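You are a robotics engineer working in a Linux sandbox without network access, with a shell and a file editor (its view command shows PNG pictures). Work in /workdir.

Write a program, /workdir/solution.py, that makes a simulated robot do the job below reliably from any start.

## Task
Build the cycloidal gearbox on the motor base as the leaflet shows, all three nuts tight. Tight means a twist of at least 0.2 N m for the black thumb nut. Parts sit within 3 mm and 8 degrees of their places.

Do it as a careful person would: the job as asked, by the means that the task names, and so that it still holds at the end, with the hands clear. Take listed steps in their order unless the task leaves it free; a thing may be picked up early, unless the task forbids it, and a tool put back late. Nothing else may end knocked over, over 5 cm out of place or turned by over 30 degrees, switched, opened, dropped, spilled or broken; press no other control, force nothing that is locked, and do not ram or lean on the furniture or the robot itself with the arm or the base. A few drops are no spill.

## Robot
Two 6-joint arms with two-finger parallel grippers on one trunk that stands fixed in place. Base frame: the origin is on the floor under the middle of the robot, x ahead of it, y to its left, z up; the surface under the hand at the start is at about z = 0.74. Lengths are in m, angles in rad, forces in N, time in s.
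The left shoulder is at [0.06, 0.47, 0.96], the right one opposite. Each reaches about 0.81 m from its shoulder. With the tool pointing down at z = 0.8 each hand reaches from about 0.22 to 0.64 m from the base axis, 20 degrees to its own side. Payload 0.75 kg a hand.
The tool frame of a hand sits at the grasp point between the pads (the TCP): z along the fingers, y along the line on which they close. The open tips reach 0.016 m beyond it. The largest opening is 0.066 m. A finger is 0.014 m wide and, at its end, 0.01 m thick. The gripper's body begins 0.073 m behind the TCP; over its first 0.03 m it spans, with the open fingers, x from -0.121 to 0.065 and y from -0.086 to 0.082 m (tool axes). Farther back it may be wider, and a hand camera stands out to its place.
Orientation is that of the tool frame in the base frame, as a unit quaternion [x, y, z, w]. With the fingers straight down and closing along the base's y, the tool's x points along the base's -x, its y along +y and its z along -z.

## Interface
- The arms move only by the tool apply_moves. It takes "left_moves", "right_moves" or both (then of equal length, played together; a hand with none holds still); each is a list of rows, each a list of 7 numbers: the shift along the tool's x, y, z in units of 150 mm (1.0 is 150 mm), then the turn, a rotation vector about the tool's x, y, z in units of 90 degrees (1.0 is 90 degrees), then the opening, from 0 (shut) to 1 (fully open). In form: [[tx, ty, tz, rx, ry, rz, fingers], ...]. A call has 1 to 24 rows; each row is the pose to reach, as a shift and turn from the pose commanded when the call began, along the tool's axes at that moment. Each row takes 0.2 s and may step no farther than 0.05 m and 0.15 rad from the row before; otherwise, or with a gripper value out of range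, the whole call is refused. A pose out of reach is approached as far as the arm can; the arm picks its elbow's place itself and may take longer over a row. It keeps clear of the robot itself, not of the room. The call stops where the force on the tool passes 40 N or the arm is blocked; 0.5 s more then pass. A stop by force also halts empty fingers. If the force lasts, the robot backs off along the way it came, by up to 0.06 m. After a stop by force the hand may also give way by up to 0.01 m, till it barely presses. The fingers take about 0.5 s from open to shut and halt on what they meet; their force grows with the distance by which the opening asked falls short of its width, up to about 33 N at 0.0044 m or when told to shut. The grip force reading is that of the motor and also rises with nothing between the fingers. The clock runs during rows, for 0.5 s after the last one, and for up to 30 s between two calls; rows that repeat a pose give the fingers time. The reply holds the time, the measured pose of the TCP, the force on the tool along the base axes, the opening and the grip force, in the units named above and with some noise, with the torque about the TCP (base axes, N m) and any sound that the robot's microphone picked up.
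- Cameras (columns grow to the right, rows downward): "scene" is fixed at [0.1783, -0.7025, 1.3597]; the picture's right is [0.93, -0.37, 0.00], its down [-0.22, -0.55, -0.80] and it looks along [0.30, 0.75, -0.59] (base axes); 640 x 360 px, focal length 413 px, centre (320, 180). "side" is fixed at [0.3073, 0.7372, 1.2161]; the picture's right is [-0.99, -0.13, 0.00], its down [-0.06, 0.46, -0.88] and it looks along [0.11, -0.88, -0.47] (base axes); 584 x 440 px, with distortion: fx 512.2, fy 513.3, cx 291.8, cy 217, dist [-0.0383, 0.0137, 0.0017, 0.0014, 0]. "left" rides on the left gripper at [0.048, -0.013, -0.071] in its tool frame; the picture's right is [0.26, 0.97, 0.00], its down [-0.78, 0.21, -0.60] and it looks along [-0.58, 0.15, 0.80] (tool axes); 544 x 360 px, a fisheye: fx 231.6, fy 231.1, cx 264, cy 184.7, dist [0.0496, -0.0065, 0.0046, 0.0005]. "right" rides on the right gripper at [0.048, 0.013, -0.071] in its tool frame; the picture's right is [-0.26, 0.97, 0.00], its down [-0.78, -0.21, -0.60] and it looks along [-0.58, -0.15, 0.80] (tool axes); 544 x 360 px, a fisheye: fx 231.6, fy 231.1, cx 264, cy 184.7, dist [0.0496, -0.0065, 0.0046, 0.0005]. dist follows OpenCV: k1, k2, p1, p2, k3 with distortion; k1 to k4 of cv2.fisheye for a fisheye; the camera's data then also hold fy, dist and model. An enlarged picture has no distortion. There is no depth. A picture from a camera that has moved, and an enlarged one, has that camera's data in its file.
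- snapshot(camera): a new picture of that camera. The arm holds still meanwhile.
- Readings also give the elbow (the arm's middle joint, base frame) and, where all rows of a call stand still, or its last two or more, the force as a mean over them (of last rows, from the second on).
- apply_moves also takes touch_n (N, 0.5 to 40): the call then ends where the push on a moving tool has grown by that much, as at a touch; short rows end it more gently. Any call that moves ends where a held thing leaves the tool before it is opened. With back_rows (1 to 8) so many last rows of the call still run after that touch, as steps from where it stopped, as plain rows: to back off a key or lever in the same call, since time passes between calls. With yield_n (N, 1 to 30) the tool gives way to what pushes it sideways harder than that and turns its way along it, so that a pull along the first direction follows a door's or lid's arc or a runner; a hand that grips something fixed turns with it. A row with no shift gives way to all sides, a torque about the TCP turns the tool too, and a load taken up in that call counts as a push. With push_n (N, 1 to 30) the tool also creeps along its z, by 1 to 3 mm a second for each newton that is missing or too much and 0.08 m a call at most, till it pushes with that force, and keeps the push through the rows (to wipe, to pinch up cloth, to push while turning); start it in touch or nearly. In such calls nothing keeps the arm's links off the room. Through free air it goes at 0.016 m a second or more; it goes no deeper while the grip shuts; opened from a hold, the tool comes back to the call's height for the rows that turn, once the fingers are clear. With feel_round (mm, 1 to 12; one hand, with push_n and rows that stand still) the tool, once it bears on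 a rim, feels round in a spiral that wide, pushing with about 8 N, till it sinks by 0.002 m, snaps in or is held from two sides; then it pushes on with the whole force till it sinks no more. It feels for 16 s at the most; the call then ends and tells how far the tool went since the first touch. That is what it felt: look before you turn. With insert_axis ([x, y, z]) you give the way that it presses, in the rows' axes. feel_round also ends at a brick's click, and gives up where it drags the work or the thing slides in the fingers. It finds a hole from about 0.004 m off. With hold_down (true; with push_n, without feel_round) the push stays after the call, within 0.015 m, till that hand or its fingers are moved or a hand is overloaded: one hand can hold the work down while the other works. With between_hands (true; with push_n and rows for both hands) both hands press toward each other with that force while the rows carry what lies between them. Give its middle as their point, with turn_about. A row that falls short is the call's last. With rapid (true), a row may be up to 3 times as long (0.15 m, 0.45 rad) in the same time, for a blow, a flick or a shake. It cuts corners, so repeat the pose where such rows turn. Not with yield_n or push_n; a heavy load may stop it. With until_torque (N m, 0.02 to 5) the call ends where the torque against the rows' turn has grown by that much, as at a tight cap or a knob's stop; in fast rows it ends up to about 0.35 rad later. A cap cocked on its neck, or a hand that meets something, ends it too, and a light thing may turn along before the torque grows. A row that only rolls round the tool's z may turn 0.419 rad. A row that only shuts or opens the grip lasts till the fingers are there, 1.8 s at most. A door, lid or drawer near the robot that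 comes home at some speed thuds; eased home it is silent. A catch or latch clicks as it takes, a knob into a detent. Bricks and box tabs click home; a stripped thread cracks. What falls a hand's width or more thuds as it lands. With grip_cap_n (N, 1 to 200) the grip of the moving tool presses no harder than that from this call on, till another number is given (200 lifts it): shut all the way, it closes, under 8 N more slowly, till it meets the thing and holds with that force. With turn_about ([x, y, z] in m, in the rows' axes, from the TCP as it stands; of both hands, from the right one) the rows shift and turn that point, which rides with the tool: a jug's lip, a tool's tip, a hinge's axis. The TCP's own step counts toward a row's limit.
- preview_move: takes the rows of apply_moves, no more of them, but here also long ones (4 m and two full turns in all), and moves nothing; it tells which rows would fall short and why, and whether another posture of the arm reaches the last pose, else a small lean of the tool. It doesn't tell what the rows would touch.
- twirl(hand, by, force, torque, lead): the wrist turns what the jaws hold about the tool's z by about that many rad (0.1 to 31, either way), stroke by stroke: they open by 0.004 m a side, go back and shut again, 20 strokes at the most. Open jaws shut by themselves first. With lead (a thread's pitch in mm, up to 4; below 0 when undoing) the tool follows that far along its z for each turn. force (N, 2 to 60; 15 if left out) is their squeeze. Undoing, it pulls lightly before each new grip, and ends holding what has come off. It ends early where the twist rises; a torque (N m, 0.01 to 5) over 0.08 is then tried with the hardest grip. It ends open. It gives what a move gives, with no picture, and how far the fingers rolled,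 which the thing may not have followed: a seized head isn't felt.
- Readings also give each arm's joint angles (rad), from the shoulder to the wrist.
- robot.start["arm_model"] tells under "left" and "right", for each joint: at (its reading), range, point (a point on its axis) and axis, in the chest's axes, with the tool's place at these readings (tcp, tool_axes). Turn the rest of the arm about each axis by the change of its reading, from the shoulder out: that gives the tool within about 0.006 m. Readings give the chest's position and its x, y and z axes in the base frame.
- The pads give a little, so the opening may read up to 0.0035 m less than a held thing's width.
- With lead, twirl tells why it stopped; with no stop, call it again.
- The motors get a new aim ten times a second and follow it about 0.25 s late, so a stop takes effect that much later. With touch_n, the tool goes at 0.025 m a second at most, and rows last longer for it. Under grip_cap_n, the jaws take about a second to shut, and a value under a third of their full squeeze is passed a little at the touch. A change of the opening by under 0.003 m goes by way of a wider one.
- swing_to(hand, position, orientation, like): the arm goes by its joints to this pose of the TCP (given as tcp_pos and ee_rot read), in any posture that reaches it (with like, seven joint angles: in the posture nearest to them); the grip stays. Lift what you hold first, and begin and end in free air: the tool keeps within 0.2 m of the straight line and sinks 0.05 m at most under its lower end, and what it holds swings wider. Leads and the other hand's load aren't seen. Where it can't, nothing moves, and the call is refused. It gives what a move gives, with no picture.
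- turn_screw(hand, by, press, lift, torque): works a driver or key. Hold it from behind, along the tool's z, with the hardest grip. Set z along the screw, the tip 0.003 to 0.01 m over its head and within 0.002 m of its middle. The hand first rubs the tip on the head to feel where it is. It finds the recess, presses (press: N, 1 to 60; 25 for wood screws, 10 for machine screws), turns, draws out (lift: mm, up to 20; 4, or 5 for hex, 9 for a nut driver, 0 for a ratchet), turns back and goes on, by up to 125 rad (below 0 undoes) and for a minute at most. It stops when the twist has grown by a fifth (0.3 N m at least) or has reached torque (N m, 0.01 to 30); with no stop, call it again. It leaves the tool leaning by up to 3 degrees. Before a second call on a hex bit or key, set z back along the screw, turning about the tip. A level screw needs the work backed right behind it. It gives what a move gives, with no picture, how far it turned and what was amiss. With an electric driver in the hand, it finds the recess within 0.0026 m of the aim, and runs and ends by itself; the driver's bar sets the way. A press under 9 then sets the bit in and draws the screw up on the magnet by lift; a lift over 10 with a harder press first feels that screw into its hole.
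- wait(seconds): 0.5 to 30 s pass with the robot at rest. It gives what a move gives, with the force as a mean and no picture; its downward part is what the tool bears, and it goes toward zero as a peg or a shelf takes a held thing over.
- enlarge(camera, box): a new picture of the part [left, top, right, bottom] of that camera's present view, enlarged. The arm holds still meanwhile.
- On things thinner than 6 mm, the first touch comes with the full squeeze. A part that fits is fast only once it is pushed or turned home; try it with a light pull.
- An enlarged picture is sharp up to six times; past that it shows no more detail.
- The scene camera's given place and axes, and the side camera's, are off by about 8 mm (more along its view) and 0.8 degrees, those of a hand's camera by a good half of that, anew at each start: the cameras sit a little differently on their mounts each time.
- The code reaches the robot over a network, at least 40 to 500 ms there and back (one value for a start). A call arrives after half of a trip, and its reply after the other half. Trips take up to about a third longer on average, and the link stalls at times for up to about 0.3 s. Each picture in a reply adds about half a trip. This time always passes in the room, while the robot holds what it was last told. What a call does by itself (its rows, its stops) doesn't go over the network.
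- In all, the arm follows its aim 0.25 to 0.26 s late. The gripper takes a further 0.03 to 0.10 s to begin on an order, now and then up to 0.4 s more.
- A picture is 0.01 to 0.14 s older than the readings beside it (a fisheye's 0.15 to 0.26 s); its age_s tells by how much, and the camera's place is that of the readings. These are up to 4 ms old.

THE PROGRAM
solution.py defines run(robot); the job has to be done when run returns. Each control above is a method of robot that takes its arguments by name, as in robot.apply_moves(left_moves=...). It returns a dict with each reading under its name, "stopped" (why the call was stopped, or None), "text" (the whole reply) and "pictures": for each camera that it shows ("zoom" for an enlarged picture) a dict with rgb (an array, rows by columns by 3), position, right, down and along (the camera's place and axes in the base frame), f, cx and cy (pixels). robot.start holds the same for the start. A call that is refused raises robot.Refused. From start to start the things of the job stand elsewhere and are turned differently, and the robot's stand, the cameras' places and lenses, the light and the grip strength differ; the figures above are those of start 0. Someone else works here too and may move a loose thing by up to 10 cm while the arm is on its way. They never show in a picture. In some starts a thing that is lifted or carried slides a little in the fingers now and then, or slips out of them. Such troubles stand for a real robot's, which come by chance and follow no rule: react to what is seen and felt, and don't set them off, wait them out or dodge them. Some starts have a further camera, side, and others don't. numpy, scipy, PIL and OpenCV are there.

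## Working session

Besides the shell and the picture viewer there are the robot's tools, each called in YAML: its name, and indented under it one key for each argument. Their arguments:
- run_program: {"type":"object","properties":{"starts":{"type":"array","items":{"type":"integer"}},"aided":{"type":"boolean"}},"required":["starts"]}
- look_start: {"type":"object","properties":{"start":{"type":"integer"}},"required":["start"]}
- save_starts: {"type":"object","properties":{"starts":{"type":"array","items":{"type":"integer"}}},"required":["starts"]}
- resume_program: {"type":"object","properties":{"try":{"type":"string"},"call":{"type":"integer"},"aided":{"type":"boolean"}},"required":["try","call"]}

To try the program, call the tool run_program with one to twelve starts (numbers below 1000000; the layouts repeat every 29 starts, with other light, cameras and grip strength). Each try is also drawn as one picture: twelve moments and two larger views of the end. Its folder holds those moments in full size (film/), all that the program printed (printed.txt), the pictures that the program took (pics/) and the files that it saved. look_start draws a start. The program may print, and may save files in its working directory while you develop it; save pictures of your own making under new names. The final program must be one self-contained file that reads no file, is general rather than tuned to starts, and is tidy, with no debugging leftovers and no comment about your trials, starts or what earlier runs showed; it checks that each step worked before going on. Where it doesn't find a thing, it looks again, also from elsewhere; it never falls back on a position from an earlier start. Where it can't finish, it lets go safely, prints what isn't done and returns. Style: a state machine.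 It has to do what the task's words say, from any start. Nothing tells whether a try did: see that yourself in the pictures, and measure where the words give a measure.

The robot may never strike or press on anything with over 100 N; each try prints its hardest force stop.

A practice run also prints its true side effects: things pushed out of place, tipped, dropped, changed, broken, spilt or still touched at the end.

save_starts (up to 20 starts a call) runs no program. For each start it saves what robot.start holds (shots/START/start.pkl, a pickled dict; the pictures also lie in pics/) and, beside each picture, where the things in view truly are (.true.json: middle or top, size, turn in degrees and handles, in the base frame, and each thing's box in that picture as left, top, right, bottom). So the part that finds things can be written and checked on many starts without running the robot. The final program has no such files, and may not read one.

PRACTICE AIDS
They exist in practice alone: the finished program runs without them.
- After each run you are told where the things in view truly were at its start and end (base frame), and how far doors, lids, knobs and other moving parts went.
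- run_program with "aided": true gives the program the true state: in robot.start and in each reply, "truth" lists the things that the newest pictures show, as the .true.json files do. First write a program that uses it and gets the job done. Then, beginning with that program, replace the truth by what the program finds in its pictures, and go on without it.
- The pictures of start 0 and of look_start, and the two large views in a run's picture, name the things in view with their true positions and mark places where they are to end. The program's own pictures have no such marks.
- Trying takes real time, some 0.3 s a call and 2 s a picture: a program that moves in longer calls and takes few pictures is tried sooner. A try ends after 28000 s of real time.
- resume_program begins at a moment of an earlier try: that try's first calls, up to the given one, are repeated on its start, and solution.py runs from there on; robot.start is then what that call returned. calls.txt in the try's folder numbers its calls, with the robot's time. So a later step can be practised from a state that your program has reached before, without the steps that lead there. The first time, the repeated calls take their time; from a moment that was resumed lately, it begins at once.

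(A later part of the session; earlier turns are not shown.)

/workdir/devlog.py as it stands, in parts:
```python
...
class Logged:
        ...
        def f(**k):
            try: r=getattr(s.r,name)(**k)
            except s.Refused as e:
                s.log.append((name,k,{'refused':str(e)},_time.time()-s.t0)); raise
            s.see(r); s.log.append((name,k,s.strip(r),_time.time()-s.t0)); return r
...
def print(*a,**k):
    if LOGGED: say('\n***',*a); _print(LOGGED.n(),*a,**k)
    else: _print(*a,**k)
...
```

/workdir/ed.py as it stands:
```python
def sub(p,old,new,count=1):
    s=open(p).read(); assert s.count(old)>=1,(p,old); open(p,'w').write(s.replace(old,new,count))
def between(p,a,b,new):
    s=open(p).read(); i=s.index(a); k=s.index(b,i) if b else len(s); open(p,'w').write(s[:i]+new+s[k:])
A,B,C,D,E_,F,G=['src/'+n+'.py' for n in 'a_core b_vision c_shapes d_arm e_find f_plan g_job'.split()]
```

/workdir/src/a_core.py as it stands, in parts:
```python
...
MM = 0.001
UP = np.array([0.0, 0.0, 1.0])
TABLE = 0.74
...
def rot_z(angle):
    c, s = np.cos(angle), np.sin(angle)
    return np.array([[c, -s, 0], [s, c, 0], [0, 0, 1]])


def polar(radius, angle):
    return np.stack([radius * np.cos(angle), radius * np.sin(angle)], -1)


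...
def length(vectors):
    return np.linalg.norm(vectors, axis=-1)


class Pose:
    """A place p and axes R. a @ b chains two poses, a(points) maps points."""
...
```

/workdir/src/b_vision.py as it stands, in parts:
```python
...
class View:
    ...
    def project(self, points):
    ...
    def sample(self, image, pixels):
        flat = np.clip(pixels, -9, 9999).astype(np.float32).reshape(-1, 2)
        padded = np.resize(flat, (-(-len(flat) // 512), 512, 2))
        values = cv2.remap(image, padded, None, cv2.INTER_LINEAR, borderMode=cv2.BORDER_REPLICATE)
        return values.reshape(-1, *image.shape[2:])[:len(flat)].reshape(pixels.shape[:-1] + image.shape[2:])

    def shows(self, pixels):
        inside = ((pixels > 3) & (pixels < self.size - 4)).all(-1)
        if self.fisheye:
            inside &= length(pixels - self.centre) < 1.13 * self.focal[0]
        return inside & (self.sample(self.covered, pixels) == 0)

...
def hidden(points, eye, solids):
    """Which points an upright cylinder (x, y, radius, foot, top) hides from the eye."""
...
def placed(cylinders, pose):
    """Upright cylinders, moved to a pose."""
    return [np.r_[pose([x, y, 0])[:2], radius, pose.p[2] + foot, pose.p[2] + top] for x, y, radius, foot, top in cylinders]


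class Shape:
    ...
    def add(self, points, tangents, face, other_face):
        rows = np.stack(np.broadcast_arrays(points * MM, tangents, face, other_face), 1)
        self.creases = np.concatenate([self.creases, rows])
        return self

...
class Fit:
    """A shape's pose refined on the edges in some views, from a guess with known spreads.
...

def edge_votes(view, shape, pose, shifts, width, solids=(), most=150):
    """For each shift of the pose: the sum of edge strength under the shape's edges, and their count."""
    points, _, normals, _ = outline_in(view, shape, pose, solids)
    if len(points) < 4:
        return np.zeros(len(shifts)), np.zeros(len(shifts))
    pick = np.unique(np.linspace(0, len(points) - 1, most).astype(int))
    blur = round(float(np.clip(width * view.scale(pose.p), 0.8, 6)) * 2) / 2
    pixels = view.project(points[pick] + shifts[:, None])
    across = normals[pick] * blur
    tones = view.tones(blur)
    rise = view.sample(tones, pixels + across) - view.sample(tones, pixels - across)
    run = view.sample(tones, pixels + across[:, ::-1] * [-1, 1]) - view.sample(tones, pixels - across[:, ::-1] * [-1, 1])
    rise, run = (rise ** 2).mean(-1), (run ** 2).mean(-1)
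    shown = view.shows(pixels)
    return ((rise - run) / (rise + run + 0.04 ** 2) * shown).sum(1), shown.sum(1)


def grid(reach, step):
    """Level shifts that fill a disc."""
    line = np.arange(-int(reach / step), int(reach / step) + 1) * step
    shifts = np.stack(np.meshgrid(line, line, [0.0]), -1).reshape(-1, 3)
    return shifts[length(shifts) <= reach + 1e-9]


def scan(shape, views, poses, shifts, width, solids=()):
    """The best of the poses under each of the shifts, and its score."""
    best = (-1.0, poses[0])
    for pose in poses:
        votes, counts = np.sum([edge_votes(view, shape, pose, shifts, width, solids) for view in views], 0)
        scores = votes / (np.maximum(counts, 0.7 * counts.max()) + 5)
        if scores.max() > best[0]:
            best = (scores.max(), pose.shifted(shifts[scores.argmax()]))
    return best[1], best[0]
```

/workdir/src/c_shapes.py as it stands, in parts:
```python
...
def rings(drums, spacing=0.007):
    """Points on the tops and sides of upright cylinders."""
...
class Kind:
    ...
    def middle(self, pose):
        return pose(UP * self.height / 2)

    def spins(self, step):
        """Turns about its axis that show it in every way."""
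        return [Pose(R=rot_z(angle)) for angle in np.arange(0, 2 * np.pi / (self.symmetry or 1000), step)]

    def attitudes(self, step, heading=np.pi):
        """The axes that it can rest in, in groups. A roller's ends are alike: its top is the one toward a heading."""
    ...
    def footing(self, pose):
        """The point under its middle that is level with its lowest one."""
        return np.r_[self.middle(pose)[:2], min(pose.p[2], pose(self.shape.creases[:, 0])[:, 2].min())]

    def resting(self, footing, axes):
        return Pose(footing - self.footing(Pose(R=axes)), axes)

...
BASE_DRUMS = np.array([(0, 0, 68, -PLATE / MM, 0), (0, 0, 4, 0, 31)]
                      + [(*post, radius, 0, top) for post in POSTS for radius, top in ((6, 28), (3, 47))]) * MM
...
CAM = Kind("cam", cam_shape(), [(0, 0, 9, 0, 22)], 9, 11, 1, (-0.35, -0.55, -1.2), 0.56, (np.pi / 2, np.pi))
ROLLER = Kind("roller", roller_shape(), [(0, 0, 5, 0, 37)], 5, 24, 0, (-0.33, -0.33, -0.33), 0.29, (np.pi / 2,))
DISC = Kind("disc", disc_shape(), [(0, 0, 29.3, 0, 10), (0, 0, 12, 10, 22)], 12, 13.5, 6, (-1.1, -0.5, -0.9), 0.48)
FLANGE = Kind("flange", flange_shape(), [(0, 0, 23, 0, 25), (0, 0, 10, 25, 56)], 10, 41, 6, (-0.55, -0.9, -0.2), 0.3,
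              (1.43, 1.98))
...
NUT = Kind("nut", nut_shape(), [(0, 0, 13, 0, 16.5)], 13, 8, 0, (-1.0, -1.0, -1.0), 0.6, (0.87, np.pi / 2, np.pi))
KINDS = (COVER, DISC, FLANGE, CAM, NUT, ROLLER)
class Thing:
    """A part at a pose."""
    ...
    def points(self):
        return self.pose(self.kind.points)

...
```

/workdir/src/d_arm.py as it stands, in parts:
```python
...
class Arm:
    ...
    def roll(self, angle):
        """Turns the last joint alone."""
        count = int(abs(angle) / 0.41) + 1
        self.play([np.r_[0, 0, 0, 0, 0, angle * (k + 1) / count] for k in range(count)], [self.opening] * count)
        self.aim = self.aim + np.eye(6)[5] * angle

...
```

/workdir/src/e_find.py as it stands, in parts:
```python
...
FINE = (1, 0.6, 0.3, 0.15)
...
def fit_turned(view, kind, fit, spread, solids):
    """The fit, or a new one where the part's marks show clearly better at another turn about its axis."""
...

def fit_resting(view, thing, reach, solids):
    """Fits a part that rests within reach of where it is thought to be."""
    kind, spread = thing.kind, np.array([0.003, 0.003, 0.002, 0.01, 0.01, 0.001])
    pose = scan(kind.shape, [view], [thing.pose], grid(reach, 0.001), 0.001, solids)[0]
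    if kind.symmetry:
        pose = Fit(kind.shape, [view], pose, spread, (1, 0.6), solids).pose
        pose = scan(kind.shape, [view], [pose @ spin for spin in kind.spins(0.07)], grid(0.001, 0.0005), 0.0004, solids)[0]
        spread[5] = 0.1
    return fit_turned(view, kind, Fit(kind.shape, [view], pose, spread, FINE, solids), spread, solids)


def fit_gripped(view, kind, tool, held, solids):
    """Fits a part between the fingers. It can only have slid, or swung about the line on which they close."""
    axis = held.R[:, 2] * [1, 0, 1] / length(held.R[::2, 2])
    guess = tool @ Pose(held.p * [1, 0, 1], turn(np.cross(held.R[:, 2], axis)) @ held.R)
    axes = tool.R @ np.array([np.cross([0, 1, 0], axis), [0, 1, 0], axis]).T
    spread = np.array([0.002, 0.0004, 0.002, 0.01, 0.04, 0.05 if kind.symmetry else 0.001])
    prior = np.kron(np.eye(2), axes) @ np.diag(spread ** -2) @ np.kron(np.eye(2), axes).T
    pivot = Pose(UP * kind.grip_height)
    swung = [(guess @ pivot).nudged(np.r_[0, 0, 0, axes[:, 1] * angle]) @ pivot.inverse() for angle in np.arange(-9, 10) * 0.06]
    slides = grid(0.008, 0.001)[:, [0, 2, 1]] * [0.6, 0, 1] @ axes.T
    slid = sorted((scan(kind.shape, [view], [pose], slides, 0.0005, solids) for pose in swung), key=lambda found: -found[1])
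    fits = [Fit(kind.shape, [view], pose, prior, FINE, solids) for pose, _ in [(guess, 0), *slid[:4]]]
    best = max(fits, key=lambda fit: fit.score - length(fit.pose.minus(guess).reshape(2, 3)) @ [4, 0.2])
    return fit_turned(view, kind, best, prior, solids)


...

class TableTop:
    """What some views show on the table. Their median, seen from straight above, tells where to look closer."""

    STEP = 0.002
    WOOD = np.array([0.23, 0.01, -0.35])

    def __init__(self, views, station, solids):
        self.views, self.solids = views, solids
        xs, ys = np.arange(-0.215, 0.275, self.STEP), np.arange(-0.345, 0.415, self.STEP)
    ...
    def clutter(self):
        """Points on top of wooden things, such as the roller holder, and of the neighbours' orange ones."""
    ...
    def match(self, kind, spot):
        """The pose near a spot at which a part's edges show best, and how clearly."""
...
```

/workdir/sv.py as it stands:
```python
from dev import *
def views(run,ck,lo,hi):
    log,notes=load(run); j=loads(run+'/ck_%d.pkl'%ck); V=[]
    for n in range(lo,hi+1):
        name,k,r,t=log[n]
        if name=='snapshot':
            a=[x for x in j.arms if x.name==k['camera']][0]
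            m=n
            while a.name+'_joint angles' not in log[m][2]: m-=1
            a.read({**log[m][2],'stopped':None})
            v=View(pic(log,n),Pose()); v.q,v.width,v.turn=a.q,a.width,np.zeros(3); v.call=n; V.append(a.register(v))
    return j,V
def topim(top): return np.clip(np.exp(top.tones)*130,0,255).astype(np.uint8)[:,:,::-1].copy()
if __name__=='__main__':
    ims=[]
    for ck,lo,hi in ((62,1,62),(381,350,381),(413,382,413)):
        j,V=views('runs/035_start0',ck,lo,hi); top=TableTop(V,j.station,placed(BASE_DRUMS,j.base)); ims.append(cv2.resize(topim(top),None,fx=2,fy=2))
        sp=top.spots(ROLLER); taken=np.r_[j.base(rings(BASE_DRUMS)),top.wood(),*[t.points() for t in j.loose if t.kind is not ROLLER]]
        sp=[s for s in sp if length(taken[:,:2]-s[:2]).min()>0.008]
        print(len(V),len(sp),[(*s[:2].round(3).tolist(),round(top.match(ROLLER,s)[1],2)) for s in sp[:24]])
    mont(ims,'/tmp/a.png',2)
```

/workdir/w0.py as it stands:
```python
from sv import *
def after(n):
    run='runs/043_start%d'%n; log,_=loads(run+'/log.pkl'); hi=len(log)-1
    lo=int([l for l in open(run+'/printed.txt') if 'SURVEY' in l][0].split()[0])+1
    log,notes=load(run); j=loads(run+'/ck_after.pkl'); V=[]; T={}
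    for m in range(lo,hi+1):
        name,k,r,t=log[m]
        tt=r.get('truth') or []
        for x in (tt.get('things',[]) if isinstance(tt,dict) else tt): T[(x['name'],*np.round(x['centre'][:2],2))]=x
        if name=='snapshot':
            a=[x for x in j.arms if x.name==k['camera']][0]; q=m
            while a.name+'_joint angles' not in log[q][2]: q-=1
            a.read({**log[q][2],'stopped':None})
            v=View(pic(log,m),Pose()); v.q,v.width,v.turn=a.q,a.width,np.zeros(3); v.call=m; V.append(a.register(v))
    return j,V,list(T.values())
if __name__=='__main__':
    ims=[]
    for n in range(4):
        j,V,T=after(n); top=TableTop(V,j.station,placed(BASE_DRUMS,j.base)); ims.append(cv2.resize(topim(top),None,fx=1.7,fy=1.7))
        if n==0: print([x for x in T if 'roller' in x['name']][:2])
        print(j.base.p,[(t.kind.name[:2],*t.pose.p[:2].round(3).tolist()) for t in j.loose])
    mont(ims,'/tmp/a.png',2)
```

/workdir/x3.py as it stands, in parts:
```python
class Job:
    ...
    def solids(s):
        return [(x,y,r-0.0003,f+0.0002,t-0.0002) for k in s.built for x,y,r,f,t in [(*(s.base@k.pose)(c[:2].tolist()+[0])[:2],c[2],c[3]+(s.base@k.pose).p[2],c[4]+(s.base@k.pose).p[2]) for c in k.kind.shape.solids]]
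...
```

View /tmp/a.png

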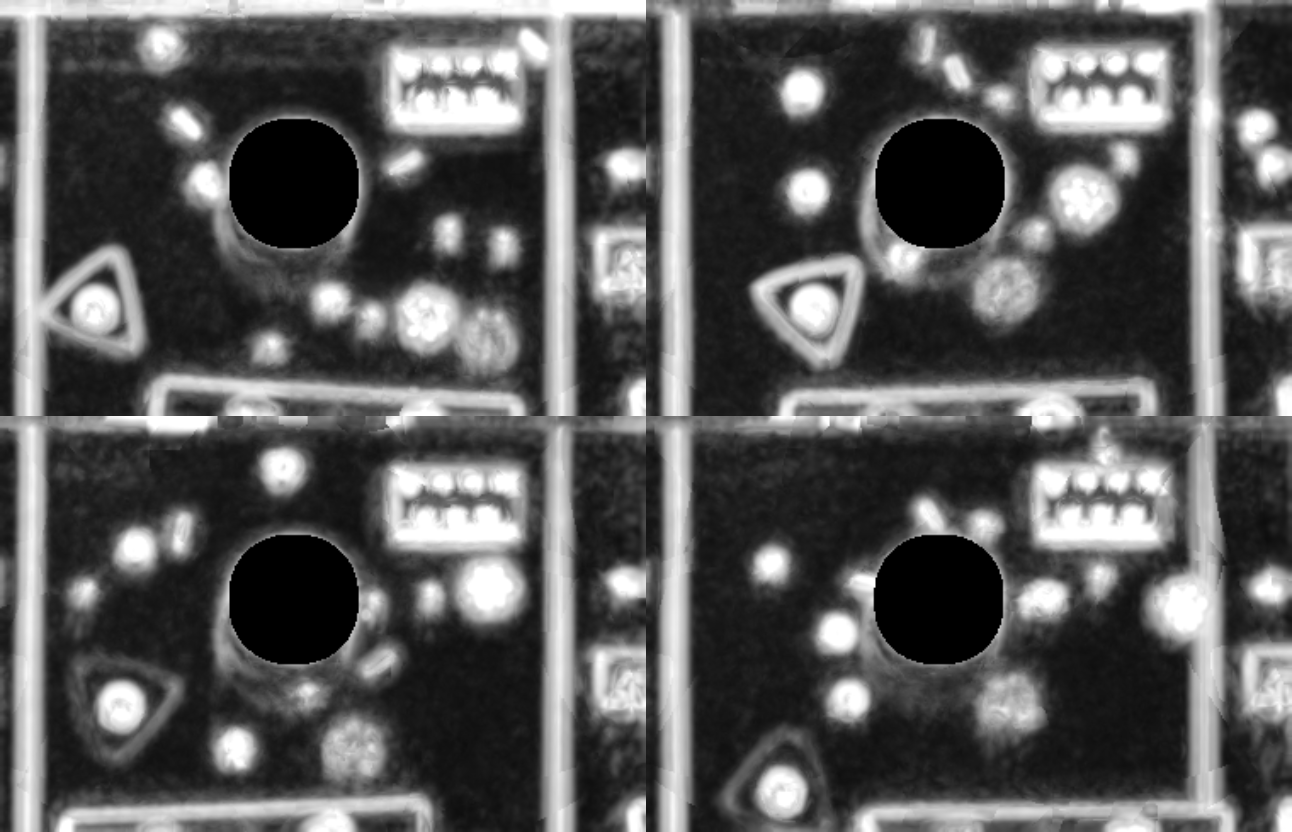

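```bash
cd /workdir; python3 - <<'E'
from ed import *
between(E_,'def fit_resting(','def fit_gripped','''def prior_along(axes, spread):
    """The prior of a fit whose spreads hold along these axes."""
    axes = np.kron(np.eye(2), axes)
    return axes @ np.diag(np.power(spread, -2)) @ axes.T


def fit_resting(view, thing, reach, solids):
    """Fits a part that rests within reach of where it is thought to be."""
    kind, wobble = thing.kind, 0.05 if thing.toppled else 0.01
    spread = np.array([0.003, 0.003, 0.002, wobble, wobble, 0.001])
    pose = scan(kind.shape, [view], [thing.pose], grid(reach, 0.001), 0.001, solids)[0]
    if kind.symmetry:
        pose = Fit(kind.shape, [view], pose, prior_along(pose.R, spread), (1, 0.6), solids).pose
        pose = scan(kind.shape, [view], [pose @ spin for spin in kind.spins(0.07)], grid(0.001, 0.0005), 0.0004, solids)[0]
        spread[5] = 0.1
    prior = prior_along(pose.R, spread)
    return fit_turned(view, kind, Fit(kind.shape, [view], pose, prior, FINE, solids), prior, solids)


def fit_fallen(view, thing, reach, solids):
    """Fits a part that may have come to rest in another way than it is thought to."""
    kind, fits = thing.kind, [fit_resting(view, thing, reach, solids)]
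    for group in kind.attitudes(0.13, thing.pose.bearing if thing.toppled else np.pi) if kind.rests else ():
        poses = [kind.resting(kind.footing(thing.pose), axes) for axes in group]
        pose = scan(kind.shape, [view], poses, grid(reach, 0.0012), 0.001, solids)[0]
        fits.append(fit_resting(view, Thing(kind, pose), 0.002, solids))
    return max(fits, key=lambda fit: fit.score + 0.01 * fit.pose.R[:, 2] @ thing.pose.R[:, 2])


''')
sub(E_,'''    spread = np.array([0.002, 0.0004, 0.002, 0.01, 0.04, 0.05 if kind.symmetry else 0.001])
    prior = np.kron(np.eye(2), axes) @ np.diag(spread ** -2) @ np.kron(np.eye(2), axes).T
''','''    prior = prior_along(axes, [0.002, 0.0004, 0.002, 0.01, 0.04, 0.05 if kind.symmetry else 0.001])
''')
between(E_,'class TableTop:',None,'''def match(views, kind, footing, reach, solids, fallen):
    """The pose near a footing in which a part's edges show best from afar, and how clearly. It may have fallen over."""
    poses = [Pose(footing) @ spin for spin in kind.spins(7 if kind is CAM else 0.15)]
    if fallen:
        poses += [kind.resting(footing, axes) for group in list(kind.attitudes(0.21))[1:] for axes in group]
    pose, score = scan(kind.shape, views, poses, grid(reach, 0.0015), 0.001, solids) if views else (poses[0], 0.0)
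    return score / kind.clarity, pose


class TableTop:
    """What some views show on the table. Their median, seen from straight above, tells where to look closer."""

    STEP = 0.002
    WOOD = np.array([0.23, 0.01, -0.35])

    def __init__(self, views, station, solids):
        self.views, self.solids = views, solids
        xs, ys = np.arange(-0.215, 0.275, self.STEP), np.arange(-0.345, 0.415, self.STEP)
        self.places = np.stack(np.meshgrid(station[0] + xs, station[1] + ys, TABLE + 0.013, indexing="ij"), -1)[:, :, 0]
        layers, details = [], []
        for view in views:
            pixels = view.project(self.places)
            seen = view.shows(pixels) & (length(self.places - view.pose.p) < 0.55)
            seen[seen] = ~hidden(self.places[seen], view.pose.p, solids[:1])
            tones = view.sample(view.tones(), pixels)
            layers.append(np.ma.array(tones - np.median(tones[seen], 0), mask=np.repeat(~seen, 3)))
            detail = cv2.GaussianBlur(length(tones - cv2.GaussianBlur(tones, (0, 0), 2.5)), (0, 0), 1.5)
            details.append(np.ma.array(detail, mask=cv2.erode(np.uint8(seen), np.ones((7, 7))) == 0))
        self.tones, self.detail = (np.float32(np.ma.median(np.ma.array(maps), 0).filled(0)) for maps in (layers, details))
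        self.clutter = self.find_clutter()

    def find_clutter(self):
        """Points on top of wooden things, such as the roller holder, and of the neighbours' orange ones."""
        red, green, blue = np.moveaxis(self.tones, -1, 0)
        wood, orange = np.uint8(length(self.tones - self.WOOD) < 0.22), np.uint8((red > green + 0.45) & (green > blue + 0.4))
        for operation in (cv2.MORPH_CLOSE, cv2.MORPH_OPEN):
            wood = cv2.morphologyEx(wood, operation, np.ones((9, 9)), borderValue=0)
        return np.concatenate([self.places[::3, ::3][cv2.dilate(mask, np.ones((3, 3)))[::3, ::3] > 0] + UP * rise
                               for mask, rise in ((wood, 0.005), (orange, 0.005), (orange, 0.015))])

    def peaks(self, image, radius, allowed=True):
        """Places where an image is higher than at a radius to all sides, the most marked first."""
        shifts = np.round(polar((radius + 0.011) / self.STEP, np.arange(6) * np.pi / 6)).astype(int)
        around = [(np.roll(image, shift, (0, 1)) + np.roll(image, -shift, (0, 1))) / 2 for shift in shifts]
        marked = np.float32(image - np.sort(around, 0)[-2:].mean(0))
        peaks = (marked == cv2.dilate(marked, np.ones((9, 9)))) & (marked > 0.08) & allowed
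        peaks = np.pad(peaks[3:-6, 3:-10], ((3, 6), (3, 10)))
        return self.places[peaks][np.argsort(-marked[peaks])]

    def tinted_spots(self, kind):
        tones = cv2.GaussianBlur(self.tones, (0, 0), kind.grip_width / 3 / self.STEP)
        shade = np.clip((tones - kind.tint).mean(-1, keepdims=True), -0.4, 0)
        alike = length(tones - shade - kind.tint) < max(0.6, 0.5 * length(kind.tint))
        return self.peaks(tones @ kind.tint / (kind.tint @ kind.tint), kind.radius, alike)

    def busy_spots(self, kind):
        return self.peaks(cv2.GaussianBlur(np.log(self.detail + 0.01), (0, 0), kind.size / 4 / self.STEP), kind.size)

    def matches(self, kind, taken, fallen):
        """Clarities and poses of a kind at the likely spots that no other thing takes. They count less on clutter."""
        spots = []
        for more in [self.tinted_spots(kind), self.busy_spots(kind)][:2 if fallen else 1]:
            near = np.array([*taken, *spots])[:, :2]
            spots += [spot for spot in more if length(near - spot[:2]).min() > 0.008][:6 + int(0.16 / kind.radius)]
        for spot in spots:
            views = [view for view in self.views
                     if view.shows(view.project(spot[None]))[0] and not hidden(spot[None], view.pose.p, self.solids)[0]]
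            views = sorted(views, key=lambda view: length(view.pose.p - spot))[:6]
            clarity, pose = match(views, kind, np.r_[spot[:2], TABLE], 0.005 + kind.height / 5, self.solids, fallen)
            yield clarity * (0.75 if (length(self.clutter[:, :2] - spot[:2]) < 0.008).any() else 1), pose


def clearest(kind, matches, refuted, least):
    """The distinct things among some matches, best first. One counts for less each time that a look has refuted it."""
    def credit(found):
        return found[0] * 0.75 ** sum(other.kind is kind and length(other.pose.p - found[1].p) < 0.012 for other in refuted)

    things = []
    for clarity, pose in sorted(matches, key=credit, reverse=True):
        apart = all(length(kind.middle(pose) - kind.middle(thing.pose)) > kind.radius + 0.008 for thing in things)
        if apart and credit((clarity, pose)) > least:
            things.append(Thing(kind, pose))
    return things
''')
E
cat > w3.py <<'E'
from w0 import *
NAME={'cam':'brass cam','roller':'steel roller','nut':'black thumb nut','flange':'purple output flange','disc':'green lobed disc','cover':'clear cover'}
n=int(sys.argv[1])
j,V,T=after(n); top=TableTop(V,j.station,placed(BASE_DRUMS,j.base))
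off=j.base.p[:2]-[x for x in T if x['name']=='motor base'][0]['centre'][:2]
for kind in (CAM,ROLLER,NUT,DISC,FLANGE):
    R=[x for x in T if x['name']==NAME[kind.name]]; t=time.time()
    others=[Thing(k,Pose([*(np.array(x['centre'][:2])+off),TABLE])).points() for k in KINDS if k is not kind for x in T if x['name']==NAME[k.name] and x['centre'][2]<0.8]
    taken=np.concatenate([j.base(rings(BASE_DRUMS)),*others])
    M=sorted(top.matches(kind,taken,True),key=lambda m:-m[0]); o=[]; used=set()
    for c,p in M:
        m=kind.middle(p); d=[length(m[:2]-off-x['centre'][:2]) for x in R]; k=int(np.argmin(d))
        if d[k]<0.012:
            if k not in used: o.append('T%.2f(l%.0f/%d)'%(c,np.degrees(p.lean),R[k]['tilt']))
            used.add(k)
        elif c>0.7: o.append('f%.2f(l%.0f %.2f,%.2f)'%(c,np.degrees(p.lean),*(m-j.station)[:2]))
    print(n,kind.name,len(M),'%.0fs'%(time.time()-t),' '.join(o),'MISSED',[(x['centre'],x['tilt']) for k,x in enumerate(R) if k not in used],flush=True)
E
(python3 w3.py 0; python3 w3.py 1) > /tmp/o1 2>&1 & (python3 w3.py 2; python3 w3.py 3) > /tmp/o2 2>&1; wait; cat /tmp/o1 /tmp/o2
```

```text
Still running in the background as job /tmp/bash_jobs.1000/be2b29e8a13a (pid 2868).
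```

```bash
cat /tmp/o1 /tmp/o2; top -bn1 | head -12
```

```text
0 cam 37 100s T1.35(l0/0) f0.78(l90 -0.02,0.39) f0.74(l180 -0.10,0.15) f0.74(l180 -0.10,0.19) f0.73(l0 -0.10,0.23) f0.71(l180 -0.13,0.14) MISSED []
0 roller 76 141s T1.92(l90/90) T1.92(l90/90) T1.81(l0/0) T1.73(l90/90) f1.71(l90 -0.20,0.38) f1.69(l90 -0.20,0.01) f1.68(l90 -0.07,0.24) f1.66(l90 -0.20,0.38) f1.65(l90 -0.20,0.02) f1.65(l90 -0.20,0.35) f1.60(l90 -0.20,0.05) f1.60(l90 -0.20,0.34) f1.57(l90 -0.20,-0.04) T1.56(l0/0) f1.52(l90 -0.20,0.34) T1.50(l0/0) T1.48(l0/0) f1.46(l90 0.08,0.36) f1.42(l90 -0.20,0.09) f1.42(l90 -0.07,0.14) f1.40(l90 -0.20,0.19) f1.39(l90 0.23,-0.13) f1.38(l90 -0.20,-0.34) f1.36(l90 -0.07,0.14) f1.35(l90 -0.20,0.12) f1.33(l90 0.26,0.15) f1.32(l90 -0.20,0.26) f1.31(l90 -0.20,0.11) f1.30(l90 -0.20,0.21) f1.25(l90 -0.20,-0.20) f1.25(l90 0.25,-0.06) f1.25(l90 0.24,0.07) f1.24(l90 -0.20,0.30) f1.21(l90 -0.06,-0.31) f1.19(l90 -0.20,-0.28) f1.18(l90 -0.20,-0.25) f1.17(l90 -0.20,-0.20) f1.17(l90 -0.20,-0.27) f1.14(l90 0.08,-0.01) f1.12(l90 -0.19,-0.31) f1.12(l90 -0.18,-0.31) f1.12(l90 0.03,0.31) f1.11(l90 0.24,-0.31) f1.10(l90 -0.08,0.19) f1.09(l90 -0.20,-0.19) f1.09(l90 -0.12,-0.31) f1.07(l90 -0.20,-0.18) f1.07(l90 0.04,0.07) f1.06(l90 -0.07,0.23) f1.04(l90 0.25,0.25) f1.03(l90 0.02,-0.31) f1.03(l90 0.13,0.40) f1.03(l90 -0.20,-0.11) f1.00(l90 -0.00,0.08) f0.99(l90 0.23,-0.15) f0.99(l90 -0.13,0.12) f0.95(l90 0.08,-0.30) f0.92(l90 -0.08,0.31) f0.91(l90 0.13,0.38) f0.90(l90 0.09,-0.22) f0.88(l90 -0.07,0.01) f0.88(l90 0.18,-0.19) f0.86(l90 -0.06,0.04) f0.85(l90 -0.13,0.13) f0.82(l90 -0.04,0.06) f0.79(l90 -0.07,0.13) f0.74(l90 -0.14,0.18) f0.73(l0 -0.02,0.39) MISSED []
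0 nut 24 150s T1.14(l50/47) T0.94(l0/90) MISSED [([0.424, -0.048, 0.812], 0)]
0 disc 22 19s T1.27(l0/0) MISSED []
2 cam 30 81s f0.78(l90 -0.02,0.39) f0.73(l0 -0.10,0.23) f0.72(l180 -0.10,0.16) f0.71(l180 -0.10,0.19) MISSED [([0.442, 0.035, 0.815], 0)]
2 roller 76 139s f1.72(l90 -0.19,-0.31) f1.67(l90 -0.18,0.31) T1.62(l90/90) f1.55(l90 0.25,0.04) T1.54(l0/0) f1.51(l90 -0.07,0.14) f1.50(l90 0.00,0.16) f1.49(l90 0.08,0.36) f1.46(l90 0.25,-0.13) T1.44(l90/90) T1.40(l0/0) f1.39(l90 0.26,-0.31) f1.38(l90 0.24,-0.08) f1.34(l90 -0.08,0.14) f1.34(l90 -0.15,0.31) f1.31(l90 0.24,0.02) f1.29(l90 0.06,0.38) f1.26(l90 0.24,-0.01) f1.25(l90 -0.13,0.12) f1.25(l90 -0.05,0.31) f1.25(l90 0.25,-0.24) f1.25(l90 0.24,-0.07) f1.24(l90 0.25,-0.22) f1.23(l90 -0.07,-0.31) f1.22(l90 0.18,0.31) T1.22(l0/0) f1.20(l90 0.10,0.36) f1.19(l90 -0.07,0.24) f1.18(l90 0.15,0.31) f1.15(l90 0.25,-0.16) f1.14(l90 0.24,0.06) f1.14(l90 0.23,0.13) f1.14(l90 0.04,0.31) f1.12(l90 0.23,0.12) f1.12(l90 -0.07,0.18) f1.11(l90 0.19,-0.31) f1.07(l90 -0.07,0.20) f1.01(l90 0.24,0.14) f1.00(l90 -0.12,-0.31) f1.00(l90 0.10,-0.31) f0.99(l90 -0.07,-0.03) f0.98(l90 0.13,0.38) f0.98(l90 0.00,-0.07) f0.97(l90 -0.09,0.31) f0.97(l90 0.02,0.31) f0.96(l90 -0.07,0.01) f0.94(l90 0.25,0.31) f0.93(l90 -0.13,0.12) f0.92(l90 0.13,0.40) f0.91(l90 0.04,0.06) f0.90(l90 0.02,-0.31) f0.87(l90 -0.06,0.04) f0.87(l90 -0.22,-0.10) f0.86(l90 0.21,0.31) f0.81(l0 -0.01,0.38) f0.80(l90 -0.22,-0.13) f0.79(l90 -0.21,0.40) f0.79(l90 0.05,-0.08) f0.78(l0 0.25,0.16) f0.76(l90 -0.05,0.06) f0.76(l90 0.09,0.33) f0.75(l90 -0.10,0.12) f0.74(l90 -0.04,-0.06) f0.73(l90 0.26,-0.33) f0.72(l90 -0.21,-0.12) f0.72(l90 -0.20,-0.26) f0.70(l90 -0.14,0.18) MISSED [([0.445, 0.192, 0.758], 0), ([0.453, 0.092, 0.755], 90)]
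2 nut 22 147s T1.31(l0/0) T1.24(l0/0) T1.14(l90/90) MISSED []
2 disc 14 12s T1.37(l0/0) MISSED []
top - 21:18:51 up  4:57,  0 users,  load average: 2.07, 1.86, 1.27
Tasks: 79 total, 3 running, 76 sleep, 0 d-sleep, 0 stopped, 0 zombie
%Cpu(s): 93.3 us,  0.0 sy,  0.0 ni,  0.0 id,  0.0 wa,  0.0 hi,  0.0 si,  6.7 st 
MiB Mem :   3987.3 total,   3214.7 free,    639.9 used,    357.7 buff/cache     
MiB Swap:      0.0 total,      0.0 free,      0.0 used.   3347.4 avail Mem 

  PID USER      PR  NI    VIRT    RES    SHR S  %CPU  %MEM     TIME+ COMMAND
 2874 agent     20   0  598008 203908  55876 R  94.3   5.0   8:50.95 python3.13
 2875 agent     20   0  598140 204228  55816 R  94.3   5.0   8:46.97 python3.13
 3012 agent     20   0    8484   5600   3344 R   4.7   0.1   0:00.01 top
    1 root      10 -10   67924  13196   9640 S   0.0   0.3   1:35.06 process_a+
    2 root      20   0       0      0      0 S   0.0   0.0   0:00.01 kthreadd
```

```bash
kill -- -$(cat /tmp/bash_jobs.1000/be2b29e8a13a/pid); cd /workdir; cat > w4.py <<'E'
from w0 import *
import pickle
D=[]
for n in range(4):
    j,V,T=after(n); top=TableTop(V,j.station,placed(BASE_DRUMS,j.base))
    off=j.base.p[:2]-[x for x in T if x['name']=='motor base'][0]['centre'][:2]
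    kind=ROLLER
    image=cv2.GaussianBlur(np.log(top.detail + 0.01), (0, 0), kind.size / 4 / top.STEP)
    shifts = np.round(polar((kind.size + 0.011) / top.STEP, np.arange(6) * np.pi / 6)).astype(int)
    around = [(np.roll(image, shift, (0, 1)) + np.roll(image, -shift, (0, 1))) / 2 for shift in shifts]
    marked = np.float32(image - np.sort(around, 0)[-2:].mean(0)); o=[]
    for s in top.busy_spots(kind)[:45]:
        i=tuple(np.round((s-top.places[0,0])[:2]/0.002).astype(int)); d=[length(s[:2]-off-x['centre'][:2]) for x in T]; k=np.argmin(d)
        o.append('%.2f%s'%(marked[i],':%s%d/%.0f'%(T[k]['name'].split()[-1][:2],T[k].get('tilt',0),d[k]*1e3) if d[k]<0.025 else ''))
    print(n,' '.join(o))
E
timeout 200 python3 w4.py
```

```text
0 2.15:fi0/5 1.98:ro0/2 1.94:ro0/5 1.91:ro90/2 1.90:ca0/2 1.87:nu90/5 1.74:ro0/0 1.61:ro90/1 1.53 1.41:nu47/11 1.41 1.34 1.22 1.21 1.20:di0/16 1.18:co0/13 1.17 1.10 1.09:di0/24 1.06:ro0/8 1.04 1.04 1.02 1.02 0.96 0.96 0.95 0.94:di0/23 0.93 0.86 0.85 0.85 0.83:fl0/24 0.82:ro90/11 0.81 0.80:fl0/25 0.80 0.79 0.78 0.77:ho0/18 0.76 0.75 0.72 0.72 0.72
1 2.43:ca0/8 2.23:nu0/3 2.13:nu0/6 1.92:fi0/3 1.92 1.53:ro0/6 1.49 1.41:nu0/4 1.37 1.33 1.32 1.26:ro0/2 1.24 1.21:di0/21 1.20:di0/16 1.19 1.19 1.17:co0/14 1.17:co0/4 1.17:ro0/1 1.10 1.10 1.09 1.09 1.07 1.07:di0/20 1.04:fi0/20 1.03 1.03:di0/23 1.01 1.01 1.00 0.99:ro0/5 0.98:ro90/3 0.96 0.92 0.88 0.88 0.87 0.85 0.84 0.79 0.77 0.75 0.73
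2 2.17:nu0/3 2.11:fi0/5 2.08:nu90/6 2.06:nu0/6 1.95 1.85:ro0/2 1.60:ro0/3 1.58:ro0/3 1.48:co0/18 1.45 1.45:ro0/7 1.44 1.42 1.36:di0/18 1.31:co0/20 1.31:co0/6 1.26:ro90/11 1.22 1.21:di0/18 1.18 1.17 1.15:ro90/10 1.15 1.13 1.10:ro90/12 1.10 1.09 1.06 1.04 1.02 0.96 0.94 0.92 0.89 0.89 0.89:fl0/21 0.84 0.82 0.80 0.79 0.76:ho0/20 0.75 0.73:fl0/23 0.70 0.69
3 2.65:ca0/3 2.06:fi0/9 1.97:nu0/5 1.97:nu180/7 1.78:ro90/6 1.75 1.68:nu90/6 1.66:ro0/4 1.65:ro90/5 1.63:nu90/9 1.51 1.49:co0/15 1.43:ro0/8 1.29:co0/25 1.26 1.21 1.20 1.11 1.11 1.10 1.05 0.99:di0/4 0.98:di0/15 0.96 0.96 0.93 0.93 0.90 0.84 0.83:ho0/19 0.83 0.81 0.76 0.75 0.73 0.67:fl0/24 0.67 0.64 0.63 0.63 0.62 0.59 0.59 0.59:ro0/7 0.57
```

```bash
cd /workdir; python3 - <<'E'
from ed import *
sub(B,"def scan(shape, views, poses, shifts, width, solids=()):","def scan(shape, views, poses, shifts, width, solids=(), most=150):")
sub(B,"edge_votes(view, shape, pose, shifts, width, solids) for view in views]","edge_votes(view, shape, pose, shifts, width, solids, most) for view in views]")
sub(B,"def edge_votes(view, shape, pose, shifts, width, solids=(), most=150):","def edge_votes(view, shape, pose, shifts, width, solids, most):")
between(E_,'def match(views','class TableTop','''def match_upright(views, kind, footing, reach, solids):
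    """How clearly a part's edges show near a footing in views from afar, and in which pose."""
    poses = [Pose(footing) @ spin for spin in kind.spins(7 if kind is CAM else 0.15)]
    pose, score = scan(kind.shape, views, poses, grid(reach, 0.0015), 0.001, solids)
    return score / kind.clarity, pose


def match_toppled(views, kind, footing, reach, solids):
    """The same for a part that has fallen over. Edges that go on beyond its ends belong to something else."""
    poses = [kind.resting(footing, axes) for group in list(kind.attitudes(5 * MM / kind.size))[1:] for axes in group]
    pose = scan(kind.shape, views[:4], poses, grid(reach, 0.003), 0.002, solids, 50)[0]
    poses = [kind.resting(kind.footing(pose), rot_z(k * 2 * MM / kind.size) @ pose.R) for k in (-1, 0, 1)]
    pose, score = scan(kind.shape, views, poses, grid(0.003, 0.001), 0.001, solids)
    ends = np.outer([-2.2, 2.2], np.r_[polar(kind.size, pose.bearing), 0])
    return (score - max(scan(kind.shape, views, [pose], ends, 0.001, solids)[1], 0)) / kind.clarity, pose


''')
between(E_,'    def matches(self','def clearest','''    def matches(self, kind, taken, may_lie):
        """Clarities and poses of a kind at the likely spots that no other thing takes. They count less on clutter."""
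        searches = [(self.tinted_spots, match_upright), (self.busy_spots, match_toppled)]
        for spots, match in searches if may_lie and kind.rests else searches[:1]:
            free = [spot for spot in spots(kind) if length(taken[:, :2] - spot[:2]).min() > 0.008]
            for spot in free[:4 + int(0.18 / kind.radius)]:
                views = [view for view in self.views
                         if view.shows(view.project(spot[None]))[0] and not hidden(spot[None], view.pose.p, self.solids)[0]]
                views = sorted(views, key=lambda view: length(view.pose.p - spot))[:6]
                if views:
                    clarity, pose = match(views, kind, np.r_[spot[:2], TABLE], 0.005 + kind.height / 5, self.solids)
                    yield clarity * (0.75 if (length(self.clutter[:, :2] - spot[:2]) < 0.008).any() else 1), pose


''')
E
sed -i 's/for kind in (CAM,ROLLER,NUT,DISC,FLANGE):/for kind in (CAM,ROLLER,NUT,DISC):/' w3.py
(timeout 140 python3 w3.py 0; timeout 140 python3 w3.py 1) > /tmp/o1 2>&1 & (timeout 140 python3 w3.py 2; timeout 140 python3 w3.py 3) > /tmp/o2 2>&1; wait; cat /tmp/o1 /tmp/o2
```

```text
0 cam 37 15s T1.35(l0/0) f0.73(l0 -0.10,0.23) MISSED []
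0 roller 80 23s T1.75(l90/90) T1.70(l0/0) T1.60(l90/90) T1.56(l0/0) T1.54(l90/90) T1.50(l0/0) T1.48(l0/0) f1.31(l90 0.08,0.36) f1.12(l0 -0.20,0.03) f1.10(l90 0.17,0.09) f1.05(l90 0.10,0.37) f1.01(l0 -0.20,0.01) f0.98(l0 -0.20,-0.04) f0.75(l90 -0.00,0.08) MISSED []
0 nut 23 18s T1.05(l50/47) T0.94(l0/90) MISSED [([0.424, -0.048, 0.812], 0)]
0 disc 10 6s T1.27(l0/0) MISSED []
1 cam 33 14s T0.97(l180/0) MISSED []
1 roller 80 22s T1.40(l90/90) T1.40(l0/0) T1.38(l0/0) f1.35(l90 0.09,0.36) f1.27(l90 0.13,0.10) T1.23(l0/0) T1.22(l0/0) f1.08(l90 0.07,0.36) T1.06(l90/90) T1.02(l0/0) f0.96(l0 0.26,0.25) f0.92(l90 0.10,0.40) f0.79(l0 -0.14,0.14) f0.78(l0 -0.14,0.17) f0.78(l90 -0.07,0.00) f0.77(l0 -0.10,0.22) f0.73(l0 -0.10,0.19) f0.72(l0 -0.02,0.39) f0.71(l90 -0.06,0.04) f0.71(l90 -0.09,0.22) MISSED []
1 nut 21 16s T1.26(l0/0) T1.18(l0/0) T1.14(l0/0) MISSED []
1 disc 3 2s T1.31(l0/0) MISSED []
2 cam 30 14s f0.73(l0 -0.10,0.23) MISSED [([0.442, 0.035, 0.815], 0)]
2 roller 80 26s T1.63(l90/90) T1.54(l0/0) f1.41(l90 0.00,0.16) f1.41(l90 0.08,0.36) T1.40(l0/0) T1.39(l90/90) T1.24(l0/0) T1.22(l0/0) f1.17(l90 0.02,0.09) f0.84(l90 -0.18,0.31) f0.79(l90 0.14,0.37) f0.78(l0 0.25,0.16) f0.73(l90 -0.07,0.01) f0.71(l90 -0.13,0.26) MISSED [([0.453, 0.092, 0.755], 90)]
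2 nut 21 17s T1.31(l0/0) T1.24(l0/0) T1.04(l50/90) MISSED []
2 disc 3 2s T1.37(l0/0) MISSED []
3 cam 27 14s T1.19(l0/0) MISSED []
3 roller 80 23s T1.90(l90/90) T1.76(l90/90) T1.37(l0/0) T1.19(l0/0) T1.17(l0/0) f1.07(l90 0.08,0.36) f0.90(l0 0.26,0.33) f0.79(l0 0.26,-0.09) f0.71(l0 -0.02,0.39) f0.71(l90 0.12,0.06) MISSED [([0.452, 0.088, 0.758], 0), ([0.455, 0.003, 0.809], 90)]
3 nut 21 16s T1.05(l0/0) T1.03(l0/180) T0.80(l0/90) MISSED []
3 disc 4 2s T0.81(l0/0) MISSED []
```

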